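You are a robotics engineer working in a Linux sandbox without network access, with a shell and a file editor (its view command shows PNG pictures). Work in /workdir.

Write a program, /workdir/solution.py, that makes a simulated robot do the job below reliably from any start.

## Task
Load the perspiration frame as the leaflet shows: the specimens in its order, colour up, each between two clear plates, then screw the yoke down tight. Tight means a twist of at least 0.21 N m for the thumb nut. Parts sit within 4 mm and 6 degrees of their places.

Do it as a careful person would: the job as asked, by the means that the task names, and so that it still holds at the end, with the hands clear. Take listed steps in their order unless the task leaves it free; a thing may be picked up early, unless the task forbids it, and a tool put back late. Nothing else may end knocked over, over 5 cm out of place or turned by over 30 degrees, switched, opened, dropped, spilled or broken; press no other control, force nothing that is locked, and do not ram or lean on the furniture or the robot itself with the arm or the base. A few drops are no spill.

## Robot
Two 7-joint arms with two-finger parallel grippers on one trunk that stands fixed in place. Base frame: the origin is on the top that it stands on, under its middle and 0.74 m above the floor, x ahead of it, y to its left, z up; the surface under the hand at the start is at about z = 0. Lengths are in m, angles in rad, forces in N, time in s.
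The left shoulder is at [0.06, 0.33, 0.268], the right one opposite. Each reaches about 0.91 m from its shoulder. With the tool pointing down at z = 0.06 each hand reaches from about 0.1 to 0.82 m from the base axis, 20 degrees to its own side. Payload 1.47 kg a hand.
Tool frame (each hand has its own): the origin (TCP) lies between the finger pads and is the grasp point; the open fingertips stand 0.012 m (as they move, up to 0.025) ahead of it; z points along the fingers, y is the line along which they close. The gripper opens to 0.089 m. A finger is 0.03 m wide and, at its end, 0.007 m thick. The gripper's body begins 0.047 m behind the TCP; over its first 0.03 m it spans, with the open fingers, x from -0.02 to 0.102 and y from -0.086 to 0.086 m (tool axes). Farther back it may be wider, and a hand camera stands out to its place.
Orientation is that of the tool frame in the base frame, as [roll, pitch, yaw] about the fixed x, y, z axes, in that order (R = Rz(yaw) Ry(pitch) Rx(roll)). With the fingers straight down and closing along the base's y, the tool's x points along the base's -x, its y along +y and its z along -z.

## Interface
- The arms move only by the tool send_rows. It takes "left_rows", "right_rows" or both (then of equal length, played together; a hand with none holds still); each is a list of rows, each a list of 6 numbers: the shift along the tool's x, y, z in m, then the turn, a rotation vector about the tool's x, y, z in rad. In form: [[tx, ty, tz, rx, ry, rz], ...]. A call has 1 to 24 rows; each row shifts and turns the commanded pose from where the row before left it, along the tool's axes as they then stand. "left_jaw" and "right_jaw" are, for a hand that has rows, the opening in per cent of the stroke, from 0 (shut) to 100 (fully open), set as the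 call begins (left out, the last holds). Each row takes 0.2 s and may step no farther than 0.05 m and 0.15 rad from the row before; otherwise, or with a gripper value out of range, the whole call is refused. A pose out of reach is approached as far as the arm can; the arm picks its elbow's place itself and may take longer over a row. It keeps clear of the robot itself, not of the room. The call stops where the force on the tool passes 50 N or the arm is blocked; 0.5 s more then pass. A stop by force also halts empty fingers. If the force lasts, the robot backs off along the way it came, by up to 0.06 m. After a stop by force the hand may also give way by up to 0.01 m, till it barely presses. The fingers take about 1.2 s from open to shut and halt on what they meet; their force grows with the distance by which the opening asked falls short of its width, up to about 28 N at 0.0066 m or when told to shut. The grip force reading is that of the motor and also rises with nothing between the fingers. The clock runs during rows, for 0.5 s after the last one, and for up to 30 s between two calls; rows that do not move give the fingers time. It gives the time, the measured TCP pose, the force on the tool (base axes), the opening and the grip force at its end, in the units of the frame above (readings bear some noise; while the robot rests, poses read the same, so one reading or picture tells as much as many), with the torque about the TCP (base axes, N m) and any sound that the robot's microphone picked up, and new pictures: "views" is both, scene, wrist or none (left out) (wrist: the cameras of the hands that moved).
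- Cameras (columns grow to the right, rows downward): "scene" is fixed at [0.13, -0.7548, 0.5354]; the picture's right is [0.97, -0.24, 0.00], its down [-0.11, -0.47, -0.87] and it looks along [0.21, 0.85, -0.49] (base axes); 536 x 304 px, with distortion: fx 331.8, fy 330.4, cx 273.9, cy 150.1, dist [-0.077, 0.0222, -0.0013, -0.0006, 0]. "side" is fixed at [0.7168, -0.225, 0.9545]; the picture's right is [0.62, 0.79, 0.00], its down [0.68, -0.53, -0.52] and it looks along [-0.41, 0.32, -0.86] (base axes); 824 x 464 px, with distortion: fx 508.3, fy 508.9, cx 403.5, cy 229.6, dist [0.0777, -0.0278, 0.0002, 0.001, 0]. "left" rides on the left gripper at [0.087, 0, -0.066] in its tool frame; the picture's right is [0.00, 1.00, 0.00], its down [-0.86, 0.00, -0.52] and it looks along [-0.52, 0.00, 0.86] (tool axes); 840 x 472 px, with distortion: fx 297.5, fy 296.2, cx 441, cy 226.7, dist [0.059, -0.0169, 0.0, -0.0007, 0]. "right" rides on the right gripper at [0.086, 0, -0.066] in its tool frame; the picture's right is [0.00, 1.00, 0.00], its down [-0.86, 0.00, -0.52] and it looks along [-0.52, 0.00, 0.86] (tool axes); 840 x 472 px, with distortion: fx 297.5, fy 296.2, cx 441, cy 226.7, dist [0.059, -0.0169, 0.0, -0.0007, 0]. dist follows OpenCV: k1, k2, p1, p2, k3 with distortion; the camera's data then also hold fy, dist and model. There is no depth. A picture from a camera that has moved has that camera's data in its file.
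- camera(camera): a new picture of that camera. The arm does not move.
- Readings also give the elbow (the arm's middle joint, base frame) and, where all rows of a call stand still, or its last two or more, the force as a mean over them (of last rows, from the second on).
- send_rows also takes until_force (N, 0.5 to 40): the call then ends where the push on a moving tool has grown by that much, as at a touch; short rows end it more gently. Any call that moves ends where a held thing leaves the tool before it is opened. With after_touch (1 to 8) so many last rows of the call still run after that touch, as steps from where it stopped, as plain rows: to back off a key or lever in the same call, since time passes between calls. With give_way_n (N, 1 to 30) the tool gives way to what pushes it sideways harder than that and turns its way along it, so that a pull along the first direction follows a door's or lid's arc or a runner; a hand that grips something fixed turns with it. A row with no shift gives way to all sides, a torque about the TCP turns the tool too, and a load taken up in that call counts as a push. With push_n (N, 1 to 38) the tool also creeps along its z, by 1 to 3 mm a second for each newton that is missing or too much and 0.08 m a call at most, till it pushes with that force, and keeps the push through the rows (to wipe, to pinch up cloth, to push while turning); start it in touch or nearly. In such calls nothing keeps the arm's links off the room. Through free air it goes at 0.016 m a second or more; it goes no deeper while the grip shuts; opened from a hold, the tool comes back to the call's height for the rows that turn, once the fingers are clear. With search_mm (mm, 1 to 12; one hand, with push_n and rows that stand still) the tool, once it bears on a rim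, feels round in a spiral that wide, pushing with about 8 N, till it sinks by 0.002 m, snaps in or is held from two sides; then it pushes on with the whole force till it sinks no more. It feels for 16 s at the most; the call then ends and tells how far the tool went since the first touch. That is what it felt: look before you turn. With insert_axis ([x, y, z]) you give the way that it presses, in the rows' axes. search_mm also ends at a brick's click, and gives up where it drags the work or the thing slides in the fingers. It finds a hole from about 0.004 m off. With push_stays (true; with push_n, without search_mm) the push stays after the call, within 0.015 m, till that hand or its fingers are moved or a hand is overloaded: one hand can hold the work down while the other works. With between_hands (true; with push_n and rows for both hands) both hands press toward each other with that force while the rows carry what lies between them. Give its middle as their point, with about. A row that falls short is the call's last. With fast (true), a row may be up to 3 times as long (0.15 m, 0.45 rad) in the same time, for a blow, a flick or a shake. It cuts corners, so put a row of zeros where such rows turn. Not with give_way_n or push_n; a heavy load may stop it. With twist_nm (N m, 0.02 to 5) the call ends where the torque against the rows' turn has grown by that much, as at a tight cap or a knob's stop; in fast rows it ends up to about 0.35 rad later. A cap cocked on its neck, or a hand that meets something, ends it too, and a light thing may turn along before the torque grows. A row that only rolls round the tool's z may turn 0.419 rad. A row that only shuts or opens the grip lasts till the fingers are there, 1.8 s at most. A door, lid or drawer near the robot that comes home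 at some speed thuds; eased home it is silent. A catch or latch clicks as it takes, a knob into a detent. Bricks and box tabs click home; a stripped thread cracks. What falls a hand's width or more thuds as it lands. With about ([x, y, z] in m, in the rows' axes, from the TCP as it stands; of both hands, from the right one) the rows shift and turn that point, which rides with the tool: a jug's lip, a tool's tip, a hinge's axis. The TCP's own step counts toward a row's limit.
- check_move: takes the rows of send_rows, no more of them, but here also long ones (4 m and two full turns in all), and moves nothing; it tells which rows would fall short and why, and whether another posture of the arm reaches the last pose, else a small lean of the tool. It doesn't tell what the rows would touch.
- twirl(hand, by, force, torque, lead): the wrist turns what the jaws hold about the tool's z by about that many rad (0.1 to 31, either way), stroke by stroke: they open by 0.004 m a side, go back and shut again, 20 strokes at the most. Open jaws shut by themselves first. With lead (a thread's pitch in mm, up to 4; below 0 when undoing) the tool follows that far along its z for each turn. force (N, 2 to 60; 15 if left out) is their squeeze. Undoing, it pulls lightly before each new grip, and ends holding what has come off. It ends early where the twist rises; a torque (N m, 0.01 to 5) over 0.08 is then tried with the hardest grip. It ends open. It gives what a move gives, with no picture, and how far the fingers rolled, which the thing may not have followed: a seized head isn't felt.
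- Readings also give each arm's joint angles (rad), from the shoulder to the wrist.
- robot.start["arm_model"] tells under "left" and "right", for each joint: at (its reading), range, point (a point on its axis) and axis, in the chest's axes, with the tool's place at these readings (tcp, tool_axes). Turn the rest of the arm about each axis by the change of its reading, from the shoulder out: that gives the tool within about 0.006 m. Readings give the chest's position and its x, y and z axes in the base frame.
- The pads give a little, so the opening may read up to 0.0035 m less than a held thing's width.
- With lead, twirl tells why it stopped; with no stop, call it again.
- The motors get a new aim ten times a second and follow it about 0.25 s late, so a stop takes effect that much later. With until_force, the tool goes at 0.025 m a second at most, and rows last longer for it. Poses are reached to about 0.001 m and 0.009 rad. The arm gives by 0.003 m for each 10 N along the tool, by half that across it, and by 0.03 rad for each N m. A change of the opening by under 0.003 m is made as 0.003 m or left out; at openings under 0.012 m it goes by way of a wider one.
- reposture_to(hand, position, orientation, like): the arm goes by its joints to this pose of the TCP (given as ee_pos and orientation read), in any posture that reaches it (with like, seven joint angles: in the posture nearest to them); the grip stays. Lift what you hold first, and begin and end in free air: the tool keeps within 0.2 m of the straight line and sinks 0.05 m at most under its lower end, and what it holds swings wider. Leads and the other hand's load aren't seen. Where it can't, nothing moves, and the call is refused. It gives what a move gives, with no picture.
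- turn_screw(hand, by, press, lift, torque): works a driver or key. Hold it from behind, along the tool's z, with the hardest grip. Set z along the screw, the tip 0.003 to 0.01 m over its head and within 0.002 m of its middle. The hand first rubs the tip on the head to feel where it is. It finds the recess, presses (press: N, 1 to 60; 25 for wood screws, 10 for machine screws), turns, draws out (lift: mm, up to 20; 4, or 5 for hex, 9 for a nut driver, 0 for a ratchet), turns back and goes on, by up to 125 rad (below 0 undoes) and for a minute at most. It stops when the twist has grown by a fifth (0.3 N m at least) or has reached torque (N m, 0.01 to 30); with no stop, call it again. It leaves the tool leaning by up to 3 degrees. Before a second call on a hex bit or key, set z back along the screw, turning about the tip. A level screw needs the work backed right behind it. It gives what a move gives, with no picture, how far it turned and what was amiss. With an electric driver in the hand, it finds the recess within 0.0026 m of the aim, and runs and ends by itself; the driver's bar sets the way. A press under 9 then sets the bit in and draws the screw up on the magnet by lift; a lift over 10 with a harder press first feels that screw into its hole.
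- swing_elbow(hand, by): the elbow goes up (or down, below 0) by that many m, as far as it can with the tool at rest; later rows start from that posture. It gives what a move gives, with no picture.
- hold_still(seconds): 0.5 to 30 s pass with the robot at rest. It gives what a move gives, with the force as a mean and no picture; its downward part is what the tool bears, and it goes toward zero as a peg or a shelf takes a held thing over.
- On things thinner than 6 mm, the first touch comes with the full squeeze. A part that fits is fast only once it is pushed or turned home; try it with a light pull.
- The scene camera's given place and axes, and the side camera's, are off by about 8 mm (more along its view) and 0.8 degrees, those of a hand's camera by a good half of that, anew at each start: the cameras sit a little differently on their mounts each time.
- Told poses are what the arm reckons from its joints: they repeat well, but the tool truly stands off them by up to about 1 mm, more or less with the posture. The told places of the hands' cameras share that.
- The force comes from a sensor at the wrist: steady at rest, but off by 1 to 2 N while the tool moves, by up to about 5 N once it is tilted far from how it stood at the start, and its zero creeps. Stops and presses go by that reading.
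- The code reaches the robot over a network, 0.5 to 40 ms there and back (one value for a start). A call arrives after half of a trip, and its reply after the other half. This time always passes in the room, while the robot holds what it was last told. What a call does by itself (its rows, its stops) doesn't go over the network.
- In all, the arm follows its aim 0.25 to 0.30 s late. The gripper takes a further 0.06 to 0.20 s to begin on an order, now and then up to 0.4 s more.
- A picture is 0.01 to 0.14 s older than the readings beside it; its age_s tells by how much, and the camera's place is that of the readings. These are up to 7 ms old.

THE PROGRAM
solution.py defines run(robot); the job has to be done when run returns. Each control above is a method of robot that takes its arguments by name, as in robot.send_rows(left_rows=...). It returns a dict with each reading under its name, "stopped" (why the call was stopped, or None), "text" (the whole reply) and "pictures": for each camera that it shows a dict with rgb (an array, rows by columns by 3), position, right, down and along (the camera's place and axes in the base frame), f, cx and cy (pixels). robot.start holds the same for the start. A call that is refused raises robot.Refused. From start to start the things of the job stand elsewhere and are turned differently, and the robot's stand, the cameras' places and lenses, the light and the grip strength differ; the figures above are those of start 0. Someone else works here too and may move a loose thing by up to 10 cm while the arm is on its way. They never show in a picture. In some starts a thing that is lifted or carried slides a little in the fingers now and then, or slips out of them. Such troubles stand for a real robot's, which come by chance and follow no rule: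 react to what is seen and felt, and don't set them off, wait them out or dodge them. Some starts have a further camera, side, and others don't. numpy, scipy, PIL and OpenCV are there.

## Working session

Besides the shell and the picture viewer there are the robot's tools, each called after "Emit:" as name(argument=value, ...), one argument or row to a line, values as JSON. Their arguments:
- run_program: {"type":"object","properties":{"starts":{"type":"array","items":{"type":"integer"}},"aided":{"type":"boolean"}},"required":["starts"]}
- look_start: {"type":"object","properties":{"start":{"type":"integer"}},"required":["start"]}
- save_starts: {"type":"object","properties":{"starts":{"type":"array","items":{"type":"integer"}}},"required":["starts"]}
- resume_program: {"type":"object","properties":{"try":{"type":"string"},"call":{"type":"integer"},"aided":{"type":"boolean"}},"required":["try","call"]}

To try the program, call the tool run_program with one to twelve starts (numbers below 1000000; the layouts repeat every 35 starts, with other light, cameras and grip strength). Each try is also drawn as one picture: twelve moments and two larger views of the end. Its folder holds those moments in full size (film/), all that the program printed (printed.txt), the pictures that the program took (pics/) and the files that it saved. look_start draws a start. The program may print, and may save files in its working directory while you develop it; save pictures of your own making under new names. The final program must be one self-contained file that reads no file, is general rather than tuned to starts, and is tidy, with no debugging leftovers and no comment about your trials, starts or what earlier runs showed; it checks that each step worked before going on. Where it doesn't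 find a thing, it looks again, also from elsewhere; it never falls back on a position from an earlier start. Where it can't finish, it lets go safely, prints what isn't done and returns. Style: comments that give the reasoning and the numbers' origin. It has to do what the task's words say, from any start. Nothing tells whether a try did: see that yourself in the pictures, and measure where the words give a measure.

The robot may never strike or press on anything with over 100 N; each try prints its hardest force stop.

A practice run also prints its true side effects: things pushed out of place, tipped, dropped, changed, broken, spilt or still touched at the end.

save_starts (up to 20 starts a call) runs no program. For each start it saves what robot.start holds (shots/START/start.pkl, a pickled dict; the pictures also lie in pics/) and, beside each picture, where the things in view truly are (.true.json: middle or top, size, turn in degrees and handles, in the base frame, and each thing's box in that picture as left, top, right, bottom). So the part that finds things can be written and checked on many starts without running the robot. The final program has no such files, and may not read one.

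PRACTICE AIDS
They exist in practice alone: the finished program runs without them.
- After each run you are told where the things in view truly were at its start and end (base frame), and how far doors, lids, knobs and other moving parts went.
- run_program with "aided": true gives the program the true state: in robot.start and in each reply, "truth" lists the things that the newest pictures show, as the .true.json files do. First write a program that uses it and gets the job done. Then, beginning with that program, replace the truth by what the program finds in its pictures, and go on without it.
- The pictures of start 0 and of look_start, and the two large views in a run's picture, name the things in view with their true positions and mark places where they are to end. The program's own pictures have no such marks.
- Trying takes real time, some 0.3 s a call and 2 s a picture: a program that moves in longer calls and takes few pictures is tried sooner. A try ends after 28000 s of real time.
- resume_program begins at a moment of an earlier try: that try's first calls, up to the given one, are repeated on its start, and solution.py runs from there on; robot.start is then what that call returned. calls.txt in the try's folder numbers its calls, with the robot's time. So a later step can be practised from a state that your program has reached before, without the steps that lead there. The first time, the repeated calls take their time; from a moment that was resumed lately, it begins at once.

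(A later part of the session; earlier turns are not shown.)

```bash
cd /workdir; cat dev/p3_job.py
```

```text
# ----------------------------------------------------------------------------------------------
# The job
# ----------------------------------------------------------------------------------------------
NEAR, FAR = 0.22, 0.70       # the ring round a shoulder that an upright hand reaches with ease
SURE = 0.55                  # this share of an outline on edges is a fit; chance gives a third
SPARE_GAP = 0.014            # leaves a finger 7 mm to the part and more to its neighbours
SQUEEZE = 0.008              # over the 6.6 mm that give the full grip
SNUG, TIGHT = 0.05, 0.32     # N m: a nut that just bears, and half as much again as is asked
STROKE_TURNS = [flat_pose(0, 0, 0, -turn) for turn in (1.3, 2.6)]     # one stroke of the wrist


def nut_turns(x):
    """Headings for the hand at a stud, first those that put the camera over the frame."""
    return [turn + np.pi * (x < 0) for turn in (0, 0.5, -0.5, 1.0, -1.0, 1.5, -1.5)]


def pinch(part, turn):
    """The tool's pose for a pinch across a part's middle. The fingertips come just under a thin
    part on its rails, and stay clear of the top and of what a part will be set on."""
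    tips = {PLATE: -0.0005, PRESSURE_PLATE: 0.0, YOKE: 0.001, NUT: 0.005}.get(part.kind, -0.001)
    tips = max(tips, 0.0005 - part.place[2])
    return part.pose @ flat_pose(0, 0, tips + fingertip(part.kind.width), turn) @ FINGERS_DOWN


def corners(length, width, low, high):
    return np.array(list(itertools.product((length / 2, -length / 2), (width / 2, -width / 2),
                                           (low, high))))


class Job:
    def __init__(self, robot):
        self.robot, self.pilot = robot, Pilot(robot)
        self.wanted = dict(KIT)     # how many of each kind are still lying about
        self.parts = []             # those of them whose place is known
        self.frame = None           # the frame's pose
        self.laid = []              # the kinds in it, from the bottom up
        self.homes = {}             # for each place in the stack, the pose its part came from

    def level(self, count):
        """The height of the stack's first so many parts."""
        return FRAME.thickness + sum(BOSS_TOP if kind is PRESSURE_PLATE else kind.thickness
                                     for kind in self.laid[:count])

    @property
    def stack(self):
        return self.level(len(self.laid))

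    # ---- looking

    def look(self, arm):
        return View(arm, self.robot.camera(camera=arm.side)["pictures"][arm.side])

    def look_around(self, x, y):
        """Four pictures all round from each hand. Until the wall is known the elbows stay
        upright, and only the last joint turns."""
        arms = sorted(self.pilot.arms, key=lambda arm: arm.outward * arm.pose[1, 3])
        views = []
        for arm in arms:
            self.pilot.run(arm, [at_height(arm.pose, 0.38)], gap=STROKE)
            joints = arm.postures(hand_pose(x, arm.outward * y, 0.38, np.pi))[0]
            for angle in np.copysign(1, arm.joints[6]) * np.array([2.4, 0.8, -0.8, -2.4]):
                joints[6] = angle
                arm.swing_to(joints)
                views.append(self.look(arm))
        return views

    def look_at(self, point, z=0.3):
        """A view from above a place, or from as near to that as an arm gets with ease."""
        for arm in sorted(self.pilot.arms, key=lambda arm: abs(arm.polar(point)[0] - 0.45)):
            radius, bearing = arm.polar(point)
            place = arm.around(np.clip(radius, 0.27, 0.6), bearing)
            turns = (0.7, -0.7, 1.4, -1.4) if radius > 0.6 else (np.pi, 2.3, -2.3, 1.5, -1.5)
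            options = [[hand_pose(*place, height, bearing + turn)]
                       for height in (z, 0.38) for turn in turns]
            try:
                self.go(arm, options)
                return self.look(arm)
            except NoWay:
                continue
        return None

    def note(self, view, middle, reach):
        """Bring the list of parts up to date with a view, and return those that it shows."""
        hide_leaflet(view, self.pilot.leaflet)
        seen = find_parts(view, [kind for kind in KIT if self.wanted[kind]], middle, reach)
        for part in seen:       # a look from far aside counts for less
            part.score -= np.hypot(*(part.place - view.camera[:3, 3])[:2])
        frames = [part for part in seen if part.kind is FRAME]
        if frames and (self.frame is None or frames[0].score > 0.5
                       and np.linalg.norm(frames[0].place - self.frame[:3, 3]) > 0.02):
            self.frame = frames[0].pose
        seen = [part for part in seen if part.kind is not FRAME and not (
            self.frame is not None and Part(FRAME, self.frame).covers(part.place))]
        for part in self.parts:
            part.score -= 0.01  # and so does an older one
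        self.parts = distinct(seen + self.parts)
        return seen

    def known(self, kind):
        parts = [part for part in self.parts if part.kind is kind]
        return [part for part in parts if part.fallen] or parts[:self.wanted[kind]]

    def hunt(self, found, near=None):
        """Look over the top from one place after another, until found() is true."""
        places = [np.array([x, y, 0]) for x in (0.3, 0.55, 0.75) for y in (0, 0.3, -0.3, 0.6, -0.6)]
        places = [p for p in places if apply(inverse(self.pilot.leaflet), p)[0] < 0.1]
        if near is not None:
            places = [near] + sorted(places, key=lambda p: np.linalg.norm(p - near))
        for place in places:
            if found():
                break
            view = self.look_at(place)
            if view:
                self.note(view, place, 0.4)
        return found()

    def survey(self):
        """Find the leaflet, the frame and the parts. Returns the specimens' order."""
        views = []
        for x, y in ((0.40, 0.27), (0.48, 0.20), (0.34, 0.30)):
            views += self.look_around(x, y)
            for arm in self.pilot.arms:
                grey = top_colour([view for view in views if view.arm is arm])
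                arm.cast = arm.cast + grey - grey.mean()
            leaflet = find_leaflet(views)
            if leaflet is not None:
                break
        else:
            raise Trouble("the leaflet is not to be seen")
        self.pilot.set_room(leaflet)
        for view in views:
            self.note(view, view.camera[:3, 3] - 0.12 * view.tool[:3, 0], 0.48)
        log('survey', leaflet[:2, 3], [(k.name, len(self.known(k))) for k in KIT if k is not FRAME and len(self.known(k)) < KIT[k]], self.frame is not None)  #DBG
        if not self.hunt(lambda: self.frame is not None):
            raise Trouble("the frame is not to be seen")
        return self.read_leaflet()

    def read_leaflet(self):
        """Face the page from the front, leaning so that it lies clear of the fingers."""
        leaflet, views = self.pilot.leaflet, []
        for before, aside, z, lean in ((0.06, -0.05, 0.36, 0.45), (0.0, -0.08, 0.34, 0.3),
                                       (0.06, 0.05, 0.38, 0.6), (0.12, 0.0, 0.36, 0.3)):
            options = [[leaflet @ hand_pose(-before, aside, z, turn, lean)]
                       for turn in (0, 0.3, -0.3)]
            for arm in sorted(self.pilot.arms,
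                              key=lambda arm: abs(arm.polar(options[0][0][:3, 3])[0] - 0.5)):
                try:
                    self.go(arm, options)
                except NoWay:
                    continue
                views.append(self.look(arm))
                order = read_order(views, leaflet)
                if order:
                    return order
                break
        raise Trouble("the leaflet's order can't be read")

    def calibrate(self, arm):
        """Find where the camera truly sits on the tool, from views of the frame with the hand
        turned far apart. The camera stands over the frame, so that no side of it shows."""
        for _ in range(3):
            views, poses = [], []
            bearing = arm.polar(self.frame[:3, 3])[1]
            sweep = np.copysign(1, wrap(heading(arm.pose) - bearing))
            for turn, z, lean, back in ((1.3, 0.27, -0.3, 0), (2.5, 0.21, -0.38, 0),
                                        (3.8, 0.23, -0.1, 0.07), (5.0, 0.25, -0.2, 0.03)):
                options = []
                for change in (0, 0.4, -0.4, 0.8, -0.8):
                    tool = hand_pose(0, 0, 0, bearing + sweep * turn + change, lean)
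                    eye = np.r_[self.frame[:2, 3] + back * tool[:2, 0], z]
                    options.append([shifted(tool, *(eye - (tool @ arm.mount)[:3, 3]))])
                try:
                    self.go(arm, options)
                except NoWay:
                    continue
                view = self.look(arm)
                for frame in find_parts(view, [FRAME], self.frame[:3, 3], 0.22)[:1]:
                    pose, support = measure(view, FRAME, frame.pose, (.005, .005, .006, 0, 0, .05),
                                            (0, 0, 0, .015, .015, 0))
                    log('  calib', support, six(pose))  #DBG
                    if support > SURE:
                        views.append(view)
                        poses.append(pose)
                        self.frame = flat_pose(*pose[:2, 3], 0, heading(pose))
            if len(views) >= 3:
                mount, frame, misfit = fit_mount(arm, views, poses)
                log('calibrated', arm.side, misfit, six(inverse(arm.mount) @ mount), six(frame))  #DBG
                if misfit < 1.2:
                    arm.mount, arm.calibrated, self.frame = mount, True, frame
                    return
            self.find_frame()
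        raise Trouble(f"the {arm.side} camera can't be calibrated")

    def find_frame(self):
        last, self.frame = self.frame, None
        if not self.hunt(lambda: self.frame is not None, last[:3, 3]):
            self.frame = last
            raise Trouble("the frame is not to be seen")

    # ---- moving

    def go(self, arm, options, gap=None):
        self.pilot.park(self.pilot.other(arm))
        return self.pilot.go(arm, options, gap)

    def strain(self, arm, point):
        """How awkward a place is for an arm; 0 in its easy ring."""
        radius = arm.polar(point)[0]
        crossing = self.pilot.other(arm).polar(point)[0] < 0.25
        return ((radius < NEAR) + 10 * max(0, NEAR - radius) + 100 * max(0, radius - FAR)
                + 1.5 * crossing)

    def elbow_room(self, tool, gap):
        """How far the hand keeps from the frame's studs and pins."""
        balls = hand_balls(inverse(self.frame) @ tool, gap)
        posts = [(x, 0, STUD_TOP) for x in (STUD_X, -STUD_X)]
        posts += itertools.product((PIN_X, -PIN_X), (PIN_Y, -PIN_Y), [PIN_TOP])
        return min(rod_clearance(balls, (x, y, 0), (x, y, z), 0.004) for x, y, z in posts)

    # ---- picking up

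    def approach(self, kind, x):
        """Bring the handiest arm over the handiest part of a kind, if possible in a posture
        that serves at the frame as well. Returns the arm, the part and the pinch's turn."""
        def effort(choice):
            arm, part = choice
            return (self.strain(arm, part.place) + self.strain(arm, self.frame[:3, 3])
                    + 0.3 * abs(arm.polar(part.place)[0] - 0.45) + 0.3 * (not arm.calibrated)
                    + 0.2 * (arm.polar(arm.pose[:3, 3])[1] * arm.outward > 0.85))

        gap = kind.width + SPARE_GAP
        for arm, part in sorted(itertools.product(self.pilot.arms, self.known(kind)), key=effort):
            turns = np.arange(8) * np.pi / 4 if kind is NUT else (0, np.pi)
            room = [min(0.01, self.elbow_room(pinch(part, turn), gap)) for turn in turns]
            turns = [turn for turn, left in zip(turns, room) if left > max(room) - 0.003]
            picks = [[at_height(pinch(part, turn), TRAVEL_Z), pinch(part, turn)] for turn in turns]
            if not self.pilot.in_reach(arm, picks, gap):
                continue
            if not arm.calibrated:
                self.calibrate(arm)
            seat = self.frame @ make_pose((x, 0, self.stack))
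            ends = [pinch(Part(kind, seat), turn) for turn in (0, np.pi)]
            whole = [pick + [pick[0], at_height(end, TRAVEL_Z), end]
                     for pick in picks for end in ends]
            for options in (whole, picks):
                try:
                    index = self.go(arm, options, gap)
                    return arm, part, turns[index * len(picks) // len(options)]
                except NoWay:
                    continue
        raise Trouble(f"no {kind.name} is in reach")

    def size_up(self, arm, part, reach):
        """Measure a part that lies under the hand. Returns whether it is still there."""
        view = self.look(arm)
        if part.fallen:
            reach = 0.004
        turn, tilt = 0 if part.kind is NUT else 10 * reach, 0.06 if part.fallen else 0.02
        pose, support = measure(view, part.kind, part.pose, (reach, reach, 0.7 * reach, 0, 0, turn),
                                (0, 0, 0, tilt, tilt, 0))
        log('  size', part.kind.name, round(support, 2), six(inverse(part.pose) @ pose), truth=(part.kind, pose))  #DBG
        if part.fallen and part.kind is PLATE and self.on_stack(part.pose):
            return True         # its edges can't be told from those of the plates under it
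        if support > SURE and looks_like(view, part.kind, pose):
            level = part.kind.rest if pose[2, 3] > part.kind.rest / 2 else 0.0
            part.pose = pose if part.fallen else flat_pose(*pose[:2, 3], level, heading(pose))
            return True
        self.parts.remove(part)
        self.note(view, part.place, 0.22)
        return False

    def on_stack(self, pose):
        x, y, z = apply(inverse(self.frame), pose[:3, 3])
        return np.hypot(x, y) < 0.015 and abs(z - self.stack) < 0.003 and pose[2, 2] > 0.998

    def pick(self, arm, part, turn):
        """Pinch a part from just above and lift it. Returns its pose in the tool's axes, or
        None. The fingertips reach down as they close, so where they may have to graze what a
        fallen part lies on, that is felt for first."""
        kind, tool, up = part.kind, pinch(part, turn), part.pose[:3, 2]
        raised = lambda pose, height: shifted(pose, *height * up)
        closing = fingertip(kind.width) - fingertip(arm.gap)
        self.pilot.run(arm, [raised(tool, 0.024)])
        touched = arm.feel_down(tool, 0.004, up)
        if part.fallen and not touched:
            arm.feel_down(raised(tool, -closing), 0.001, up)
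            arm.move([raised(arm.target, closing)])
        log('  low', six(inverse(tool) @ arm.pose))  #DBG
        if not touched or (arm.pose - tool)[:3, 3] @ up < 0.0015:
            arm.set_gap(kind.width - SQUEEZE)
            grip = inverse(arm.pose) @ part.pose
            if arm.holds(kind):
                arm.load = kind
                self.lift(arm)
< truncated lines 297-331 >
..., grip
            if part.fallen:
                self.find_fallen(kind, part.place)
            else:
                self.note(self.look(arm), part.place, 0.22)
        raise Trouble(f"a {kind.name} can't be found and picked up")

    def let_go(self, arm, kind):
        arm.load = None
        arm.set_gap(kind.width + SPARE_GAP)
        self.lift(arm)

    # ---- setting down

    def held(self, view, kind, grip):
        """A part's pose in the fingers, or None. Edges behind it can pass for its own, so it
        is taken to have slid only if that fits clearly better."""
        turn = 0 if kind is NUT else 0.01
        pose, support = measure(view, kind, view.tool @ grip, (.003, 0, 0, 0, 0, 0),
                                (0, .001, .0007, .005, .005, turn))
        slid, better = measure(view, kind, view.tool @ grip, (.012, 0, .004, 0, 20 * turn, 0),
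                               (0, .002, 0, .01, .02, 2 * turn))
        log('  aim', round(support, 2), six(inverse(view.tool @ grip) @ pose), round(better, 2), six(inverse(view.tool @ grip) @ slid), truth=(kind, slid if better > support + 0.15 else pose))  #DBG
        if better > support + 0.15:
            pose, support = slid, better
        view.hide(apply(pose, corners(kind.length + 0.004, kind.width + 0.004, 0,
                                      kind.thickness + 0.002)))
        return inverse(view.tool) @ pose if support > 0.8 * SURE else None

    def check_frame(self, view):
        """Measure the frame anew. Returns whether it is still about where it was."""
        top = min(self.stack, PIN_TOP - 0.005)
        view.hide(apply(self.frame, corners(PLATE.length + 0.002, PLATE.width + 0.002, top, top)))
        if YOKE in self.laid:
            view.hide(apply(self.frame, corners(YOKE.length, YOKE.width + 0.002,
                                                self.stack - YOKE.thickness, self.stack)))
        frame, support = measure(view, FRAME, self.frame, (.006, .006, 0, 0, 0, .04))
        log('  frame', round(support, 2), six(inverse(self.frame) @ frame)[[0, 1, 5]], truth=(FRAME, frame))  #DBG
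        if support > SURE:
            self.frame = frame
        return support > SURE

    def over_frame(self, arm, kind, grip, x):
        """Carry a part over its place. It and the frame are measured in one picture there, so
        that what is left of the camera's error cancels. Returns the part's pose in the tool's
        axes, and its seat."""
        for _ in range(4):
            if kind is NUT:     # with the camera over the frame, and room to turn the wrist
                seats = [flat_pose(x, 0, STUD_TOP, turn) for turn in nut_turns(x)]
                plans = [(seat, stroke) for stroke in (STROKE_TURNS, []) for seat in seats]
            else:
                plans = [(flat_pose(x, 0, self.stack, turn), []) for turn in (0, np.pi)]
            hover = STUD_TOP + (0.02 if kind is NUT else 0.012)
            options = [[self.frame @ pose @ inverse(grip)
                        for pose in [at_height(seat, hover), seat] + [seat @ t for t in stroke]]
                       for seat, stroke in plans]
            seat = plans[self.go(arm, options)][0]
            if not arm.holds(kind):
                raise Dropped(f"the {kind.name} is no longer in the fingers")
            view = self.look(arm)
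            held = self.held(view, kind, grip)
            grip = grip if held is None else held
            if self.check_frame(view):
                return grip, self.frame @ seat
            self.find_frame()
        raise Trouble("the frame can't be measured")

    def ease_down(self, arm, grip, seat, rims):
        """Lower a held part onto its seat; returns whether it got there. Past the rims (the
        tops of studs and pins) it goes in steps of 1.2 mm, which build up 4 N at the most, and
        the force is read at rest, where it is good to 0.3 N. The posts' tapered tips push the
        part the way it has to go."""
        line, z, floor = seat, STUD_TOP + 0.003, seat[2, 3]
        self.pilot.run(arm, [at_height(line, z) @ inverse(grip)], step=0.01)
        rest = arm.force, arm.torque
        for _ in range(70):
            ahead = [z - rim - 0.002 for rim in (*rims, floor + 0.001) if z > rim - 0.005]
            step = np.clip(min(ahead, default=0), 0.0012, 0.006)
            push, twist = (seat[:3, :3].T @ (now - then)
                           for now, then in zip((arm.force, arm.torque), rest))
            aside = np.array([push[0], push[1], twist[2] / STUD_X])
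            size, borne = np.linalg.norm(aside), push[2] > 1.5
            if size > 1 or borne: log('    z %.1f' % (1000 * z), push, twist, six(inverse(seat) @ line)[[0, 1, 5]])  #DBG
            if borne and z < floor + 0.0025 and size < push[2]:
                return True
            if size > max(1.0, 0.5 * push[2]):
                shift = 0.0005 * aside / size
                line = line @ flat_pose(*shift[:2], 0, shift[2] / STUD_X)
                z -= 0 if borne or size > 2.5 else 0.0012
            elif borne:         # square on top of a post; the torque tells on which side
                away = (np.sign(twist[1]), 0) if z > PIN_TOP + 0.005 else (0, -np.sign(twist[0]))
                line, z = line @ make_pose((*0.0008 * np.array(away), 0)), z + 0.0024
            else:
                z -= step
            if z < floor - 0.004 or np.linalg.norm((line - seat)[:2, 3]) > 0.0035:
                break
            arm.move([at_height(line, z) @ inverse(grip)], until_force=8)
        log('  NOTE not seated', z - floor, six(inverse(seat) @ line))  #DBG
        return False

    def seat(self, arm, kind, grip):
        """Set a held part on the stack, and let go."""
        rims = [] if kind in SPECIMENS else [STUD_TOP] if kind is YOKE else [STUD_TOP, PIN_TOP]
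        for _ in range(4):
            grip, seat = self.over_frame(arm, kind, grip, 0)
            if self.ease_down(arm, grip, seat, rims):
                log('  lowered', six(inverse(seat) @ arm.pose @ grip))  #DBG
                self.let_go(arm, kind)
                return
            self.lift(arm)
        raise Trouble(f"the {kind.name} doesn't go into the frame")

    def put_back(self, arm, kind, grip):
        """Set a held part down where it first lay."""
        home = self.homes[len(self.laid)]
        tools = [home @ flat_pose(0, 0, 0, turn) @ inverse(grip) for turn in (0, np.pi)]
        tool = tools[self.go(arm, [[at_height(tool, TRAVEL_Z), tool] for tool in tools])]
        self.pilot.run(arm, [shifted(tool, z=0.02)])
        arm.feel_down(shifted(tool, z=-0.003), 0.002)
        self.let_go(arm, kind)
        self.parts.insert(0, Part(kind, home, 1.0))

    # ---- checking and mending

    def unlay(self, pose=None):
        """Count the top part of the stack as one that has to be picked up again."""
        kind = self.laid.pop()
        self.wanted[kind] += 1
        pose = self.frame @ make_pose((0, 0, self.stack)) if pose is None else pose
        self.parts.insert(0, Part(kind, pose, 2.0, fallen=True))

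    def inspect(self, arm):
        """See that the top specimen lies in its place, under a plate or not. If it doesn't,
        clear the way to it. The posts hold all other parts to within 1 mm."""
        count = max((n for n, kind in enumerate(self.laid) if kind in SPECIMENS), default=None)
        if count is None or PRESSURE_PLATE in self.laid:
            return
        view = self.look(arm)
        place = self.frame @ make_pose((0, 0, self.level(count)))
        pose, support = measure(view, self.laid[count], place, (.012, .011, 0, 0, 0, .2),
                                (0, 0, .001, 0, 0, 0))
        if self.check_frame(view):
            place = self.frame @ make_pose((0, 0, self.level(count)))
        off = np.linalg.norm((pose - place)[:2, 3]), abs(wrap(heading(pose) - heading(place)))
        log('  inspect', round(support, 2), six(inverse(place) @ pose), truth=(self.laid[count], pose))  #DBG
        if support > SURE and (off[0] > 0.003 or off[1] > np.radians(4)):
            log('  RECOVER specimen is off')  #DBG
            if len(self.laid) > count + 1:
                self.unlay()
                arm, grip = self.fetch(PLATE, 0)
                self.put_back(arm, PLATE, grip)
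            self.unlay(pose)

    def find_fallen(self, kind, place):
        """Find a part that has slipped out of the fingers over a place."""
        views = [self.look_at(place, z) for z in (0.26, 0.2)]
        log('  RECOVER', [t for t in SPY.truth or [] if t['name'] == NM.get(kind.name, 'webbing specimen') and np.hypot(*(t['centre'][:2] - place[:2])) < 0.15]); dump(self)  #DBG
        seat = self.frame @ make_pose((0, 0, self.stack))
        if np.linalg.norm((place - seat[:3, 3])[:2]) < 0.05:
            pose, support = measure(views[-1], kind, seat, (.012, .011, 0, 0, 0, .2), (0, 0, .001, 0, 0, 0))
            log('  in frame', round(support, 2), six(inverse(seat) @ pose), truth=(kind, pose))  #DBG
            if kind is PLATE or support > SURE:
                self.parts.insert(0, Part(kind, seat if kind is PLATE else pose, 2.0, fallen=True))
                return
        self.note(views[0], place, 0.22)

    def lay(self, kind, x=0.0):
        """Fetch a part and put it in its place: on the stack, or a nut on the stud at x."""
        log('LAY', kind.name)  #DBG
        arm, grip = self.fetch(kind, x)
        if kind is NUT:
            self.start_nut(arm, grip, x)
            self.wanted[kind] -= 1
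            return arm
        self.seat(arm, kind, grip)
        log('  laid', truth=(kind, self.frame @ make_pose((0, 0, self.stack))), view=self.look(arm))  #DBG
        self.laid.append(kind)
        self.wanted[kind] -= 1
        self.inspect(arm)
        dump(self)  #DBG
        return arm

    def persist(self, step):
        """Do a step; whenever a part slips out of the fingers, find it and begin again."""
        for _ in range(5):
            try:
                return step()
            except Dropped as loss:
                print(loss)
                arm = next(arm for arm in self.pilot.arms if arm.load)
                kind, place = arm.load, arm.pose[:3, 3]
                log('  DROPPED', kind.name, six(arm.pose)); dump(self)  #DBG
                self.let_go(arm, kind)
                self.find_fallen(kind, place)
        raise Trouble("the parts keep slipping out of the fingers")

    # ---- the nuts

    def start_nut(self, arm, grip, x):
        """Set a held nut on its stud. Its bore has a chamfer, which centres it from 1.5 mm off
        if the hand presses and gives way; from farther off it has to be felt for."""
        for _ in range(4):
            grip, seat = self.over_frame(arm, NUT, grip, x)
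            tool = seat @ inverse(grip)
            self.pilot.run(arm, [shifted(tool, z=0.005)])
            if arm.feel_down(shifted(tool, z=-LEAD_IN - 0.003), 0.0012):
                for way in ({"give_way_n": 1.5, "push_n": 8}, {"search_mm": 3, "push_n": 6}):
                    arm.send([STILL] * 10, **way)
                    off = arm.pose[:3, 3] - tool[:3, 3]
                    log('  nut', list(way)[0], off * 1000, truth=(NUT, arm.pose @ grip))  #DBG
                    if abs(off[2] + LEAD_IN) < 0.6 * LEAD_IN and np.hypot(*off[:2]) < 0.005:
                        arm.load = None
                        arm.twirl(2.0, SNUG)
                        return
            self.pilot.run(arm, [shifted(arm.pose, z=0.02)])
        raise Trouble("the nut doesn't go onto its stud")

    def grip_nut(self, arm, x):
        """Bring the open fingers round the nut on a stud. Returns its height over the yoke."""
        gap = NUT.width + SPARE_GAP
        for _ in range(3):
            nuts = [flat_pose(x, 0, self.stack + 0.004, turn) for turn in nut_turns(x)]
            plans = [(nut, stroke) for stroke in (STROKE_TURNS, []) for nut in nuts]
            tool = lambda pose, turn=0: pinch(Part(NUT, self.frame @ pose), turn)
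            options = [[shifted(tool(nut), z=0.025), tool(nut)] + [tool(nut @ t) for t in stroke]
                       for nut, stroke in plans]
            nut = plans[self.go(arm, options, gap)][0]
            view = self.look(arm)
            pose, support = measure(view, NUT, self.frame @ nut, (.002, .002, .008, 0, 0, 0))
            if not self.check_frame(view):
                self.find_frame()
                continue
            # The size of the nut tells its height less well than the line of sight does,
            # which is known to meet the stud's axis.
            eye, top = view.camera[:3, 3], apply(pose, (0, 0, NUT.thickness))
            sight = (top - eye) / np.linalg.norm((top - eye)[:2])
            miss = apply(self.frame, (x, 0, 0))[:2] - top[:2]
            top = top + sight * (miss @ sight[:2])
            height = top[2] - NUT.thickness
            log('  on stud', round(support, 2), 'h %.1f' % (1000 * (height - self.stack)), miss * 1000, truth=(NUT, shifted(make_pose(top), z=-NUT.thickness)))  #DBG
            if support > SURE:
                seated = make_pose((*top[:2], height), (self.frame @ nut)[:3, :3])
                self.pilot.run(arm, [shifted(pinch(Part(NUT, seated), 0), z=0.015)])
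                if not arm.feel_down(pinch(Part(NUT, seated), 0), 0.004):
                    return height - self.stack
        raise Trouble("a nut isn't found on its stud")

    def screw(self, arm, x, torque):
        """Turn the nut on a stud until it bears on the yoke with a twist."""
        for _ in range(10):
            height = self.grip_nut(arm, x)
            turn = 2 * np.pi * height / PITCH       # what is left of the way down
            bears = arm.twirl(np.clip(turn + 4, 3, 15), torque)
            log('  twirl', torque, bears, arm.readings['fingers rolled'], arm.readings['strokes'], arm.joints)  #DBG
            self.pilot.run(arm, [shifted(arm.pose, z=0.025)], gap=NUT.width + SPARE_GAP)
            if bears and turn - arm.readings["fingers rolled"] < 6:
                return
        raise Trouble("a nut doesn't come to bear on the yoke")

    def work(self):
        self.plan = [kind for specimen in self.survey() for kind in (PLATE, specimen)]
        self.plan += [PLATE, PRESSURE_PLATE, YOKE]
        self.load()
        self.nuts()

    def load(self):
        for _ in range(2 * len(self.plan)):
            if self.laid == self.plan:
                return
            self.persist(lambda: self.lay(self.plan[len(self.laid)]))
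        raise Trouble("the stack doesn't stay as it is laid")

    def nuts(self):
        for x in (STUD_X, -STUD_X):
            arm = self.persist(lambda: self.lay(NUT, x))
            self.screw(arm, x, SNUG)
            dump(self)  #DBG
        for x, torque in ((-STUD_X, TIGHT / 2), (STUD_X, TIGHT), (-STUD_X, TIGHT), (STUD_X, TIGHT)):
            self.screw(arm, x, torque)
        log('  end', view=self.look(arm)); dump(self)  #DBG
        self.pilot.park(arm)
```

```bash
cd /workdir; sed -n 292,336p dev/p3_job.py; cat dev/p2a_view.py dev/p2b_find.py
```

```text
            arm.set_gap(kind.width - SQUEEZE)
            grip = inverse(arm.pose) @ part.pose
            if arm.holds(kind):
                arm.load = kind
                self.lift(arm)
                if arm.holds(kind):
                    return make_pose(grip[:3, 3] * (1, 0, 1), FINGERS_DOWN[:3, :3])
        log('  pick failed', arm.gap)  #DBG
        self.let_go(arm, kind)
        return None

    def lift(self, arm):
        """Straight up; slowly where a part may rub on the frame's posts."""
        if np.linalg.norm((arm.pose - self.frame)[:2, 3]) < FRAME.length and arm.load:
            arm.move([at_height(arm.target, TRAVEL_Z)], step=0.005, until_force=12)
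        self.pilot.run(arm, [shifted(arm.target, z=0.02 * (arm.pose[2, 3] < TRAVEL_Z - 0.02)),
                             at_height(arm.target, max(TRAVEL_Z, arm.pose[2, 3]))])

    def fetch(self, kind, x):
        """Pick up a part. Returns the arm that holds it and its pose in the tool's axes."""
        last = None
        for _ in range(8):
            if not self.hunt(lambda: self.known(kind), last):
                break
            arm, part, turn = self.approach(kind, x)
            last = part.place
            # It may be moved at any time, so it is measured from above and again from close by.
            if not self.size_up(arm, part, 0.018):
                continue
            self.pilot.run(arm, [at_height(pinch(part, turn), TRAVEL_Z),
                                 shifted(pinch(part, turn), z=0.03)])
            if not self.size_up(arm, part, 0.005):
                self.lift(arm)
                continue
            self.parts.remove(part)
            if not part.fallen:
                self.homes[len(self.laid)] = part.pose
            grip = self.pick(arm, part, turn)
            if grip is not None:
                return arm, grip
            if part.fallen:
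                self.find_fallen(kind, part.place)
            else:
                self.note(self.look(arm), part.place, 0.22)
        raise Trouble(f"a {kind.name} can't be found and picked up")


# ----------------------------------------------------------------------------------------------
# Pictures
# ----------------------------------------------------------------------------------------------
class View:
    """A picture of a hand camera. Colours are kept as logarithms, so that a contrast reads
    the same in bright and in dim light."""

    def __init__(self, arm, picture):
        self.arm, self.tool = arm, arm.pose
        self.focus = np.array([picture["f"], picture["fy"]])
        self.middle = np.array([picture["cx"], picture["cy"]])
        self.lens = picture["dist"]
        self.log = np.log(cv2.GaussianBlur(picture["rgb"].astype(np.float32), (0, 0), 0.7) + 12)
        self.free = np.ones(self.log.shape[:2], np.float32)      # 0 where something hides the top
        self.free[440:] = 0                                      # the palm
        spare = 0.001 if arm.calibrated else 0.006               # the mount is some 4 mm off
        inner, tip = arm.gap / 2 - spare, fingertip(arm.gap) + spare
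        for side in (1, -1):
            for front, back in (((0.008, 0.0), (0.016, 0.045)), ((0.02, 0.043), (0.04, 0.064))):
                self.hide(apply(self.tool, [(x, side * (inner + y), tip - behind)
                                            for thick, behind in (front, back)
                                            for x in (-0.016, 0.016)
                                            for y in (0, thick + 2 * spare)]))

    @property
    def camera(self):
        return self.tool @ self.arm.mount

    def project(self, points, camera=None):
        """The pixels of points; far outside the picture for those that the lens can't see."""
        seen = apply(inverse(self.camera if camera is None else camera), points)
        x, y = np.moveaxis(seen[..., :2] / np.maximum(seen[..., 2:], 1e-3), -1, 0)
        k1, k2, p1, p2, k3 = self.lens
        r2 = np.minimum(x * x + y * y, 3.0)
        swell = 1 + r2 * (k1 + r2 * (k2 + r2 * k3))
        bent = np.stack([x * swell + 2 * p1 * x * y + p2 * (r2 + 2 * x * x),
                         y * swell + 2 * p2 * x * y + p1 * (r2 + 2 * y * y)], -1)
        return np.clip(bent * self.focus + self.middle, -5000, 5000)

    def hull(self, points):
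        return cv2.convexHull(np.rint(self.project(points)).astype(np.int32))

    def hide(self, points):
        cv2.fillConvexPoly(self.free, self.hull(points), 0)

    def read(self, pixels):
        """The colours at a grid of pixels, with the tint taken off, and which of them count."""
        pixels = pixels.astype(np.float32)
        colours = cv2.remap(self.log, pixels, None, cv2.INTER_LINEAR,
                            borderMode=cv2.BORDER_REPLICATE)
        return colours - self.arm.cast, cv2.remap(self.free, pixels, None, cv2.INTER_LINEAR) > 0.99

    def patch(self, pose, xs, ys, z=0.0):
        """What is seen on a grid in the plane of a pose."""
        x, y = np.meshgrid(xs, ys)
        return self.read(self.project(apply(pose, np.stack([x, y, np.full_like(x, z)], -1))))


def hue(colours):
    """A colour without its brightness, as a complex number: the angle is the hue (red at 0,
    green at 120 degrees, blue at 240) and the size tells how strong it is."""
    return colours @ np.exp(2j * np.pi / 3 * np.arange(3)).astype(np.complex64)


def has_hue(colours, angle, strength, spread=12):
    tone = hue(colours) * np.exp(-1j * np.radians(angle))
    return (np.abs(np.angle(tone)) < np.radians(spread)) & (np.abs(tone) > strength)


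def salience(colours):
    """Every part is brighter than the grey top, or more colourful, or both."""
    return colours.mean(-1) + 1.5 * np.abs(hue(colours))


# ----------------------------------------------------------------------------------------------
# Finding the parts
# ----------------------------------------------------------------------------------------------
@dataclass(eq=False)
class Part:
    kind: Kind
    pose: np.ndarray
    score: float = 0.0
    fallen: bool = False        # then it may lie at any height, and tilted

    @property
    def place(self):
        return self.pose[:3, 3]

    def covers(self, point, margin=0.0):
        x, y, _ = np.abs(apply(inverse(self.pose), point))
        return x < self.kind.length / 2 + margin and y < self.kind.width / 2 + margin


CELL = 0.0025      # of a plan view: about two pixels, seen from the height of the survey


def outline_scores(field, free, sizes):
    """For each size of rectangle and each cell of a plan view: how much of the outline shows
    as an edge that rises inward, at the best of the turns tried, and that turn."""
    side = len(field)
    middle = ((side - 1) / 2, (side - 1) / 2)
    field = cv2.GaussianBlur(field, (0, 0), 0.7)
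    free = cv2.erode(free.astype(np.float32), np.ones((3, 3)))
    best = {size: (np.zeros_like(field), np.zeros_like(field)) for size in sizes}
    for degrees in np.arange(0, 90, 3.75):
        spin = cv2.getRotationMatrix2D(middle, degrees, 1)
        turned, counts = (cv2.warpAffine(a, spin, (side, side)) for a in (field, free))
        slopes = [cv2.Sobel(turned, -1, 1 - axis, axis, scale=0.25) * (counts > 0.99)
                  for axis in (0, 1)]
        # The top's mottling has slopes of up to 0.03; a plate's edge on a sheen has 0.12.
        edges = {(axis, sign): cv2.dilate(
            np.clip((sign * slopes[axis] - 0.7 * np.abs(slopes[1 - axis]) - 0.03) / 0.08, 0, 1),
            np.ones((1, 3) if axis == 0 else (3, 1))) for axis in (0, 1) for sign in (1, -1)}
        for size, upright in itertools.product(sizes, (0, 1)):
            cells = np.divide(size[::-1] if upright else size, CELL)
            sides = []
            for (axis, sign), edge in edges.items():
                run = int(cells[1 - axis] / 2 - 1) * 2 + 1
                share = cv2.blur(edge, (1, run) if axis == 0 else (run, 1))
                sides.append(np.roll(share, sign * round(cells[axis] / 2), 1 - axis))
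            score = (np.minimum.reduce(sides) + sum(sides) / 4) / 2
            score = cv2.warpAffine(score, spin, (side, side),
                                   flags=cv2.WARP_INVERSE_MAP | cv2.INTER_LINEAR)
            better = score > best[size][0]
            best[size][0][better] = score[better]
            best[size][1][better] = np.radians(degrees + 90 * upright)
    return best


def peaks(score, least):
    """Row and column of a map's local maxima, the highest first."""
    smooth = cv2.GaussianBlur(score, (0, 0), 1.0)
    rows, columns = np.nonzero((smooth == cv2.dilate(smooth, np.ones((9, 9)))) & (score > least))
    return sorted(zip(rows, columns), key=lambda cell: -score[cell])


def at_level(view, point, z):
    """The point at height z that is seen in the same direction."""
    eye = view.camera[:3, 3]
    return eye + (point - eye) * (z - eye[2]) / (point[2] - eye[2])


def looks_like(view, kind, pose):
    """Whether the colours on a part's face are those of its kind."""
    xs, ys = np.linspace(-0.42, 0.42, 21) * kind.length, np.linspace(-0.35, 0.35, 9) * kind.width
    colours, free = view.patch(pose, xs, ys, kind.thickness)
    if free.mean() < 0.7:
        return False
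    level = colours.mean(-1)
    grey = (np.abs(hue(colours)) < 0.1)[free].mean()
    if kind is FRAME:       # the ends stay bare when it is loaded
        return (np.abs(hue(colours[:, [0, -1]])) < 0.12).mean() > 0.7
    if kind in (PLATE, PRESSURE_PLATE):
        spots = [view.patch(pose, x + np.linspace(-0.004, 0.004, 3), np.linspace(-0.004, 0.004, 3),
                            BOSS_TOP - 0.004)[0] for x in (-BOSS_X, BOSS_X)]
        bosses = all(np.median(spot) < np.percentile(level[free], 75) - 0.3
                     and np.median(np.abs(hue(spot))) < 0.1 for spot in spots)
        if kind is PRESSURE_PLATE:
            return bosses and grey > 0.7
        # Where a lamp is mirrored in it, a clear plate is white.
        teal = has_hue(colours, kind.hue, 0.06, 20) & (np.abs(hue(colours)) < 0.35)
        return not bosses and teal[free].mean() > max(0.1, 0.8 - grey)
    return has_hue(colours, kind.hue, 0.25)[free].mean() > 0.6


def on_the_top(view, part):
    """Grey all round tells a part of this job from things on the floor or the next bench."""
    xs, ys = (np.linspace(-1, 1, 15) * (size / 2 + 0.02)
              for size in (part.kind.length, part.kind.width))
    colours, free = view.patch(part.pose, xs, ys)
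    free[1:-1, 1:-1] = False
    return (part.place[0] > 0.02 and free.any()
            and np.percentile(np.abs(hue(colours[free])), 35) < 0.08)


def find_nuts(view, colours, free, points):
    """Brass patches of a nut's size. Seen aslant its side shows too, which about doubles it."""
    brass = has_hue(colours, NUT.hue, 0.3, 14) & free
    brass = cv2.morphologyEx(brass.astype(np.uint8), cv2.MORPH_CLOSE, np.ones((5, 5)))
    for contour in cv2.findContours(brass, cv2.RETR_EXTERNAL, cv2.CHAIN_APPROX_NONE)[0]:
        (column, row), sides, _ = cv2.minAreaRect(contour)
        narrow, long = (np.sort(sides) + 1) * CELL
        whole = cv2.dilate(cv2.drawContours(brass * 0, [contour], 0, 1, -1), np.ones((3, 3))) > 0
        if 0.023 < narrow < 0.04 and long < 0.058 and free[whole].all():
            x, y, _ = at_level(view, points[round(row), round(column)], NUT.thickness * 0.6)
            yield Part(NUT, flat_pose(x, y, 0, 0), narrow / long)


def find_parts(view, kinds, middle, reach):
    """The parts of these kinds that a view shows within reach of a place, the surest first."""
    steps = np.arange(-round(reach / CELL), round(reach / CELL) + 1) * CELL
    plane = flat_pose(middle[0], middle[1], FRAME.thickness, 0)
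    colours, free = view.patch(plane, steps, steps)
    points = apply(plane, np.stack([*np.meshgrid(steps, steps), np.zeros(free.shape)], -1))
    found = list(find_nuts(view, colours, free, points)) if NUT in kinds else []
    boxes = [kind for kind in kinds if kind is not NUT]
    scores = outline_scores(salience(colours), free, {(k.length, k.width) for k in boxes})
    for kind in boxes:
        score, turn = scores[kind.length, kind.width]
        for cell in peaks(score, 0.55):
            x, y, _ = at_level(view, points[cell], kind.rest + kind.thickness)
            pose = flat_pose(x, y, kind.rest, turn[cell])
            if looks_like(view, kind, pose):
                found.append(Part(kind, pose, float(score[cell])))
    return distinct([part for part in found if on_the_top(view, part)])


def distinct(parts):
    """The parts, the surest first, less those that lie where a surer one does."""
    kept = []
    for part in sorted(parts, key=lambda p: -p.score):
        if not any(other.covers(part.place, 0.004) or part.covers(other.place) for other in kept):
            kept.append(part)
    return kept


# ----------------------------------------------------------------------------------------------
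# The leaflet
# ----------------------------------------------------------------------------------------------
def top_colour(views):
    """The colour of the bare top, which fills most of the room between the arms."""
    patches = [view.patch(np.eye(4), np.arange(0.1, 0.5, 0.005), np.arange(-0.35, 0.35, 0.005))
               for view in views]
    return np.median(np.vstack([colours[free] for colours, free in patches]), axis=0)


def find_leaflet(views):
    """Its foot edge is the one line on the top that is as long as the leaflet is wide, with
    paper behind it and bare top before it and past both ends. Only what lies on the top
    looks alike from all views, so their median is searched. Returns its pose, or None."""
    cell, middle = 0.005, (0.4, 0.0)
    steps = np.arange(-170, 171) * cell
    layers = []
    for view in views:
        colours, free = view.patch(flat_pose(*middle, 0, 0), steps, steps)
        light = colours.mean(-1) - top_colour([v for v in views if v.arm is view.arm]).mean()
        layers.append(np.ma.array(np.clip(light / 0.5, 0, 1), mask=~free))
    paper = np.ma.median(np.ma.stack(layers), axis=0).filled(0.5).astype(np.float32)
    half, best = round(LEAFLET_WIDTH / 2 / cell), (0.3, None)
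    for degrees in np.arange(-120, 121, 2):
        spin = cv2.getRotationMatrix2D((170, 170), degrees, 1)
        turned = cv2.warpAffine(paper, spin, paper.shape, borderValue=0.5)
        strip, spot = cv2.blur(turned, (3, 2 * half - 5)), cv2.blur(turned, (3, 5))
        inside, ends = np.roll(strip, -2, 1), []
        for sign in (1, -1):
            ends.append(np.roll(spot, (sign * (half - 4), -2), (0, 1))
                        - np.roll(spot, (sign * (half + 4), -2), (0, 1)))
        edge = inside - np.roll(strip, 2, 1)
        score = np.minimum.reduce([edge, *ends]) * 0.3 + edge * 0.5 + sum(ends) * 0.1
        row, column = np.unravel_index(score.argmax(), score.shape)
        if score[row, column] > best[0] and min(e[row, column] for e in ends) > 0.2:
            turn = flat_pose(*middle, 0, np.radians(degrees))
            best = score[row, column], turn @ make_pose((steps[column], steps[row], 0))
    return best[1]


def leaflet_face(leaflet):
    """The printed face: x to the reader's right, y up the page."""
    upright = make_pose(matrix=[[0, 0, -1], [-1, 0, 0], [0, 1, 0]])
    return leaflet @ nudge((0, 0, 0, 0, LEAFLET_LEAN, 0)) @ upright


def hide_leaflet(view, leaflet):
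    """Its drawings of parts are not to be taken for parts."""
    x, y = np.meshgrid(np.linspace(-0.5, 0.5, 13) * LEAFLET_WIDTH, np.linspace(0.01, 0.31, 9))
    grid = apply(leaflet_face(leaflet), np.stack([x, y, 0 * x], -1))
    for row, column in np.ndindex(8, 12):
        corners = grid[row:row + 2, column:column + 2].reshape(4, 3)
        if apply(inverse(view.camera), corners)[:, 2].min() > 0.02:
            view.hide(corners)


def read_order(views, leaflet):
    """The specimens in the leaflet's order, or None if the views leave doubt. Its steps stand
    in rows of five cells of 81 x 88 mm. Steps 3, 5, 7 and 9 each show a new specimen in full
    colour over the faded stack."""
    strength = np.zeros((4, len(SPECIMENS)))
    for number, step in enumerate((3, 5, 7, 9)):
        row, column = divmod(step - 1, 5)
        xs = 0.081 * (column - 2) + np.arange(-0.032, 0.032, 0.001)
        ys = 0.235 - 0.088 * row + np.arange(-0.022, 0.022, 0.001)
        patches = [view.patch(leaflet_face(leaflet), xs, ys) for view in views]
        whole = [colours for colours, free in patches if free.mean() > 0.97]
        if not whole:
            return None
        for colours in whole:
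            paper = colours[colours.mean(-1) > np.percentile(colours.mean(-1), 75)].mean(0)
            for k, kind in enumerate(SPECIMENS):
                strength[number, k] += has_hue(colours - paper, kind.hue, 0.32, 22).mean() / len(whole)
    log('  read', strength.round(3).tolist())  #DBG
    fit = lambda order: strength[range(4), order].min()
    best, second = sorted(itertools.permutations(range(4)), key=fit, reverse=True)[:2]
    if fit(best) < 0.02 or fit(best) < 3 * fit(second):
        return None
    return [SPECIMENS[k] for k in best]
```

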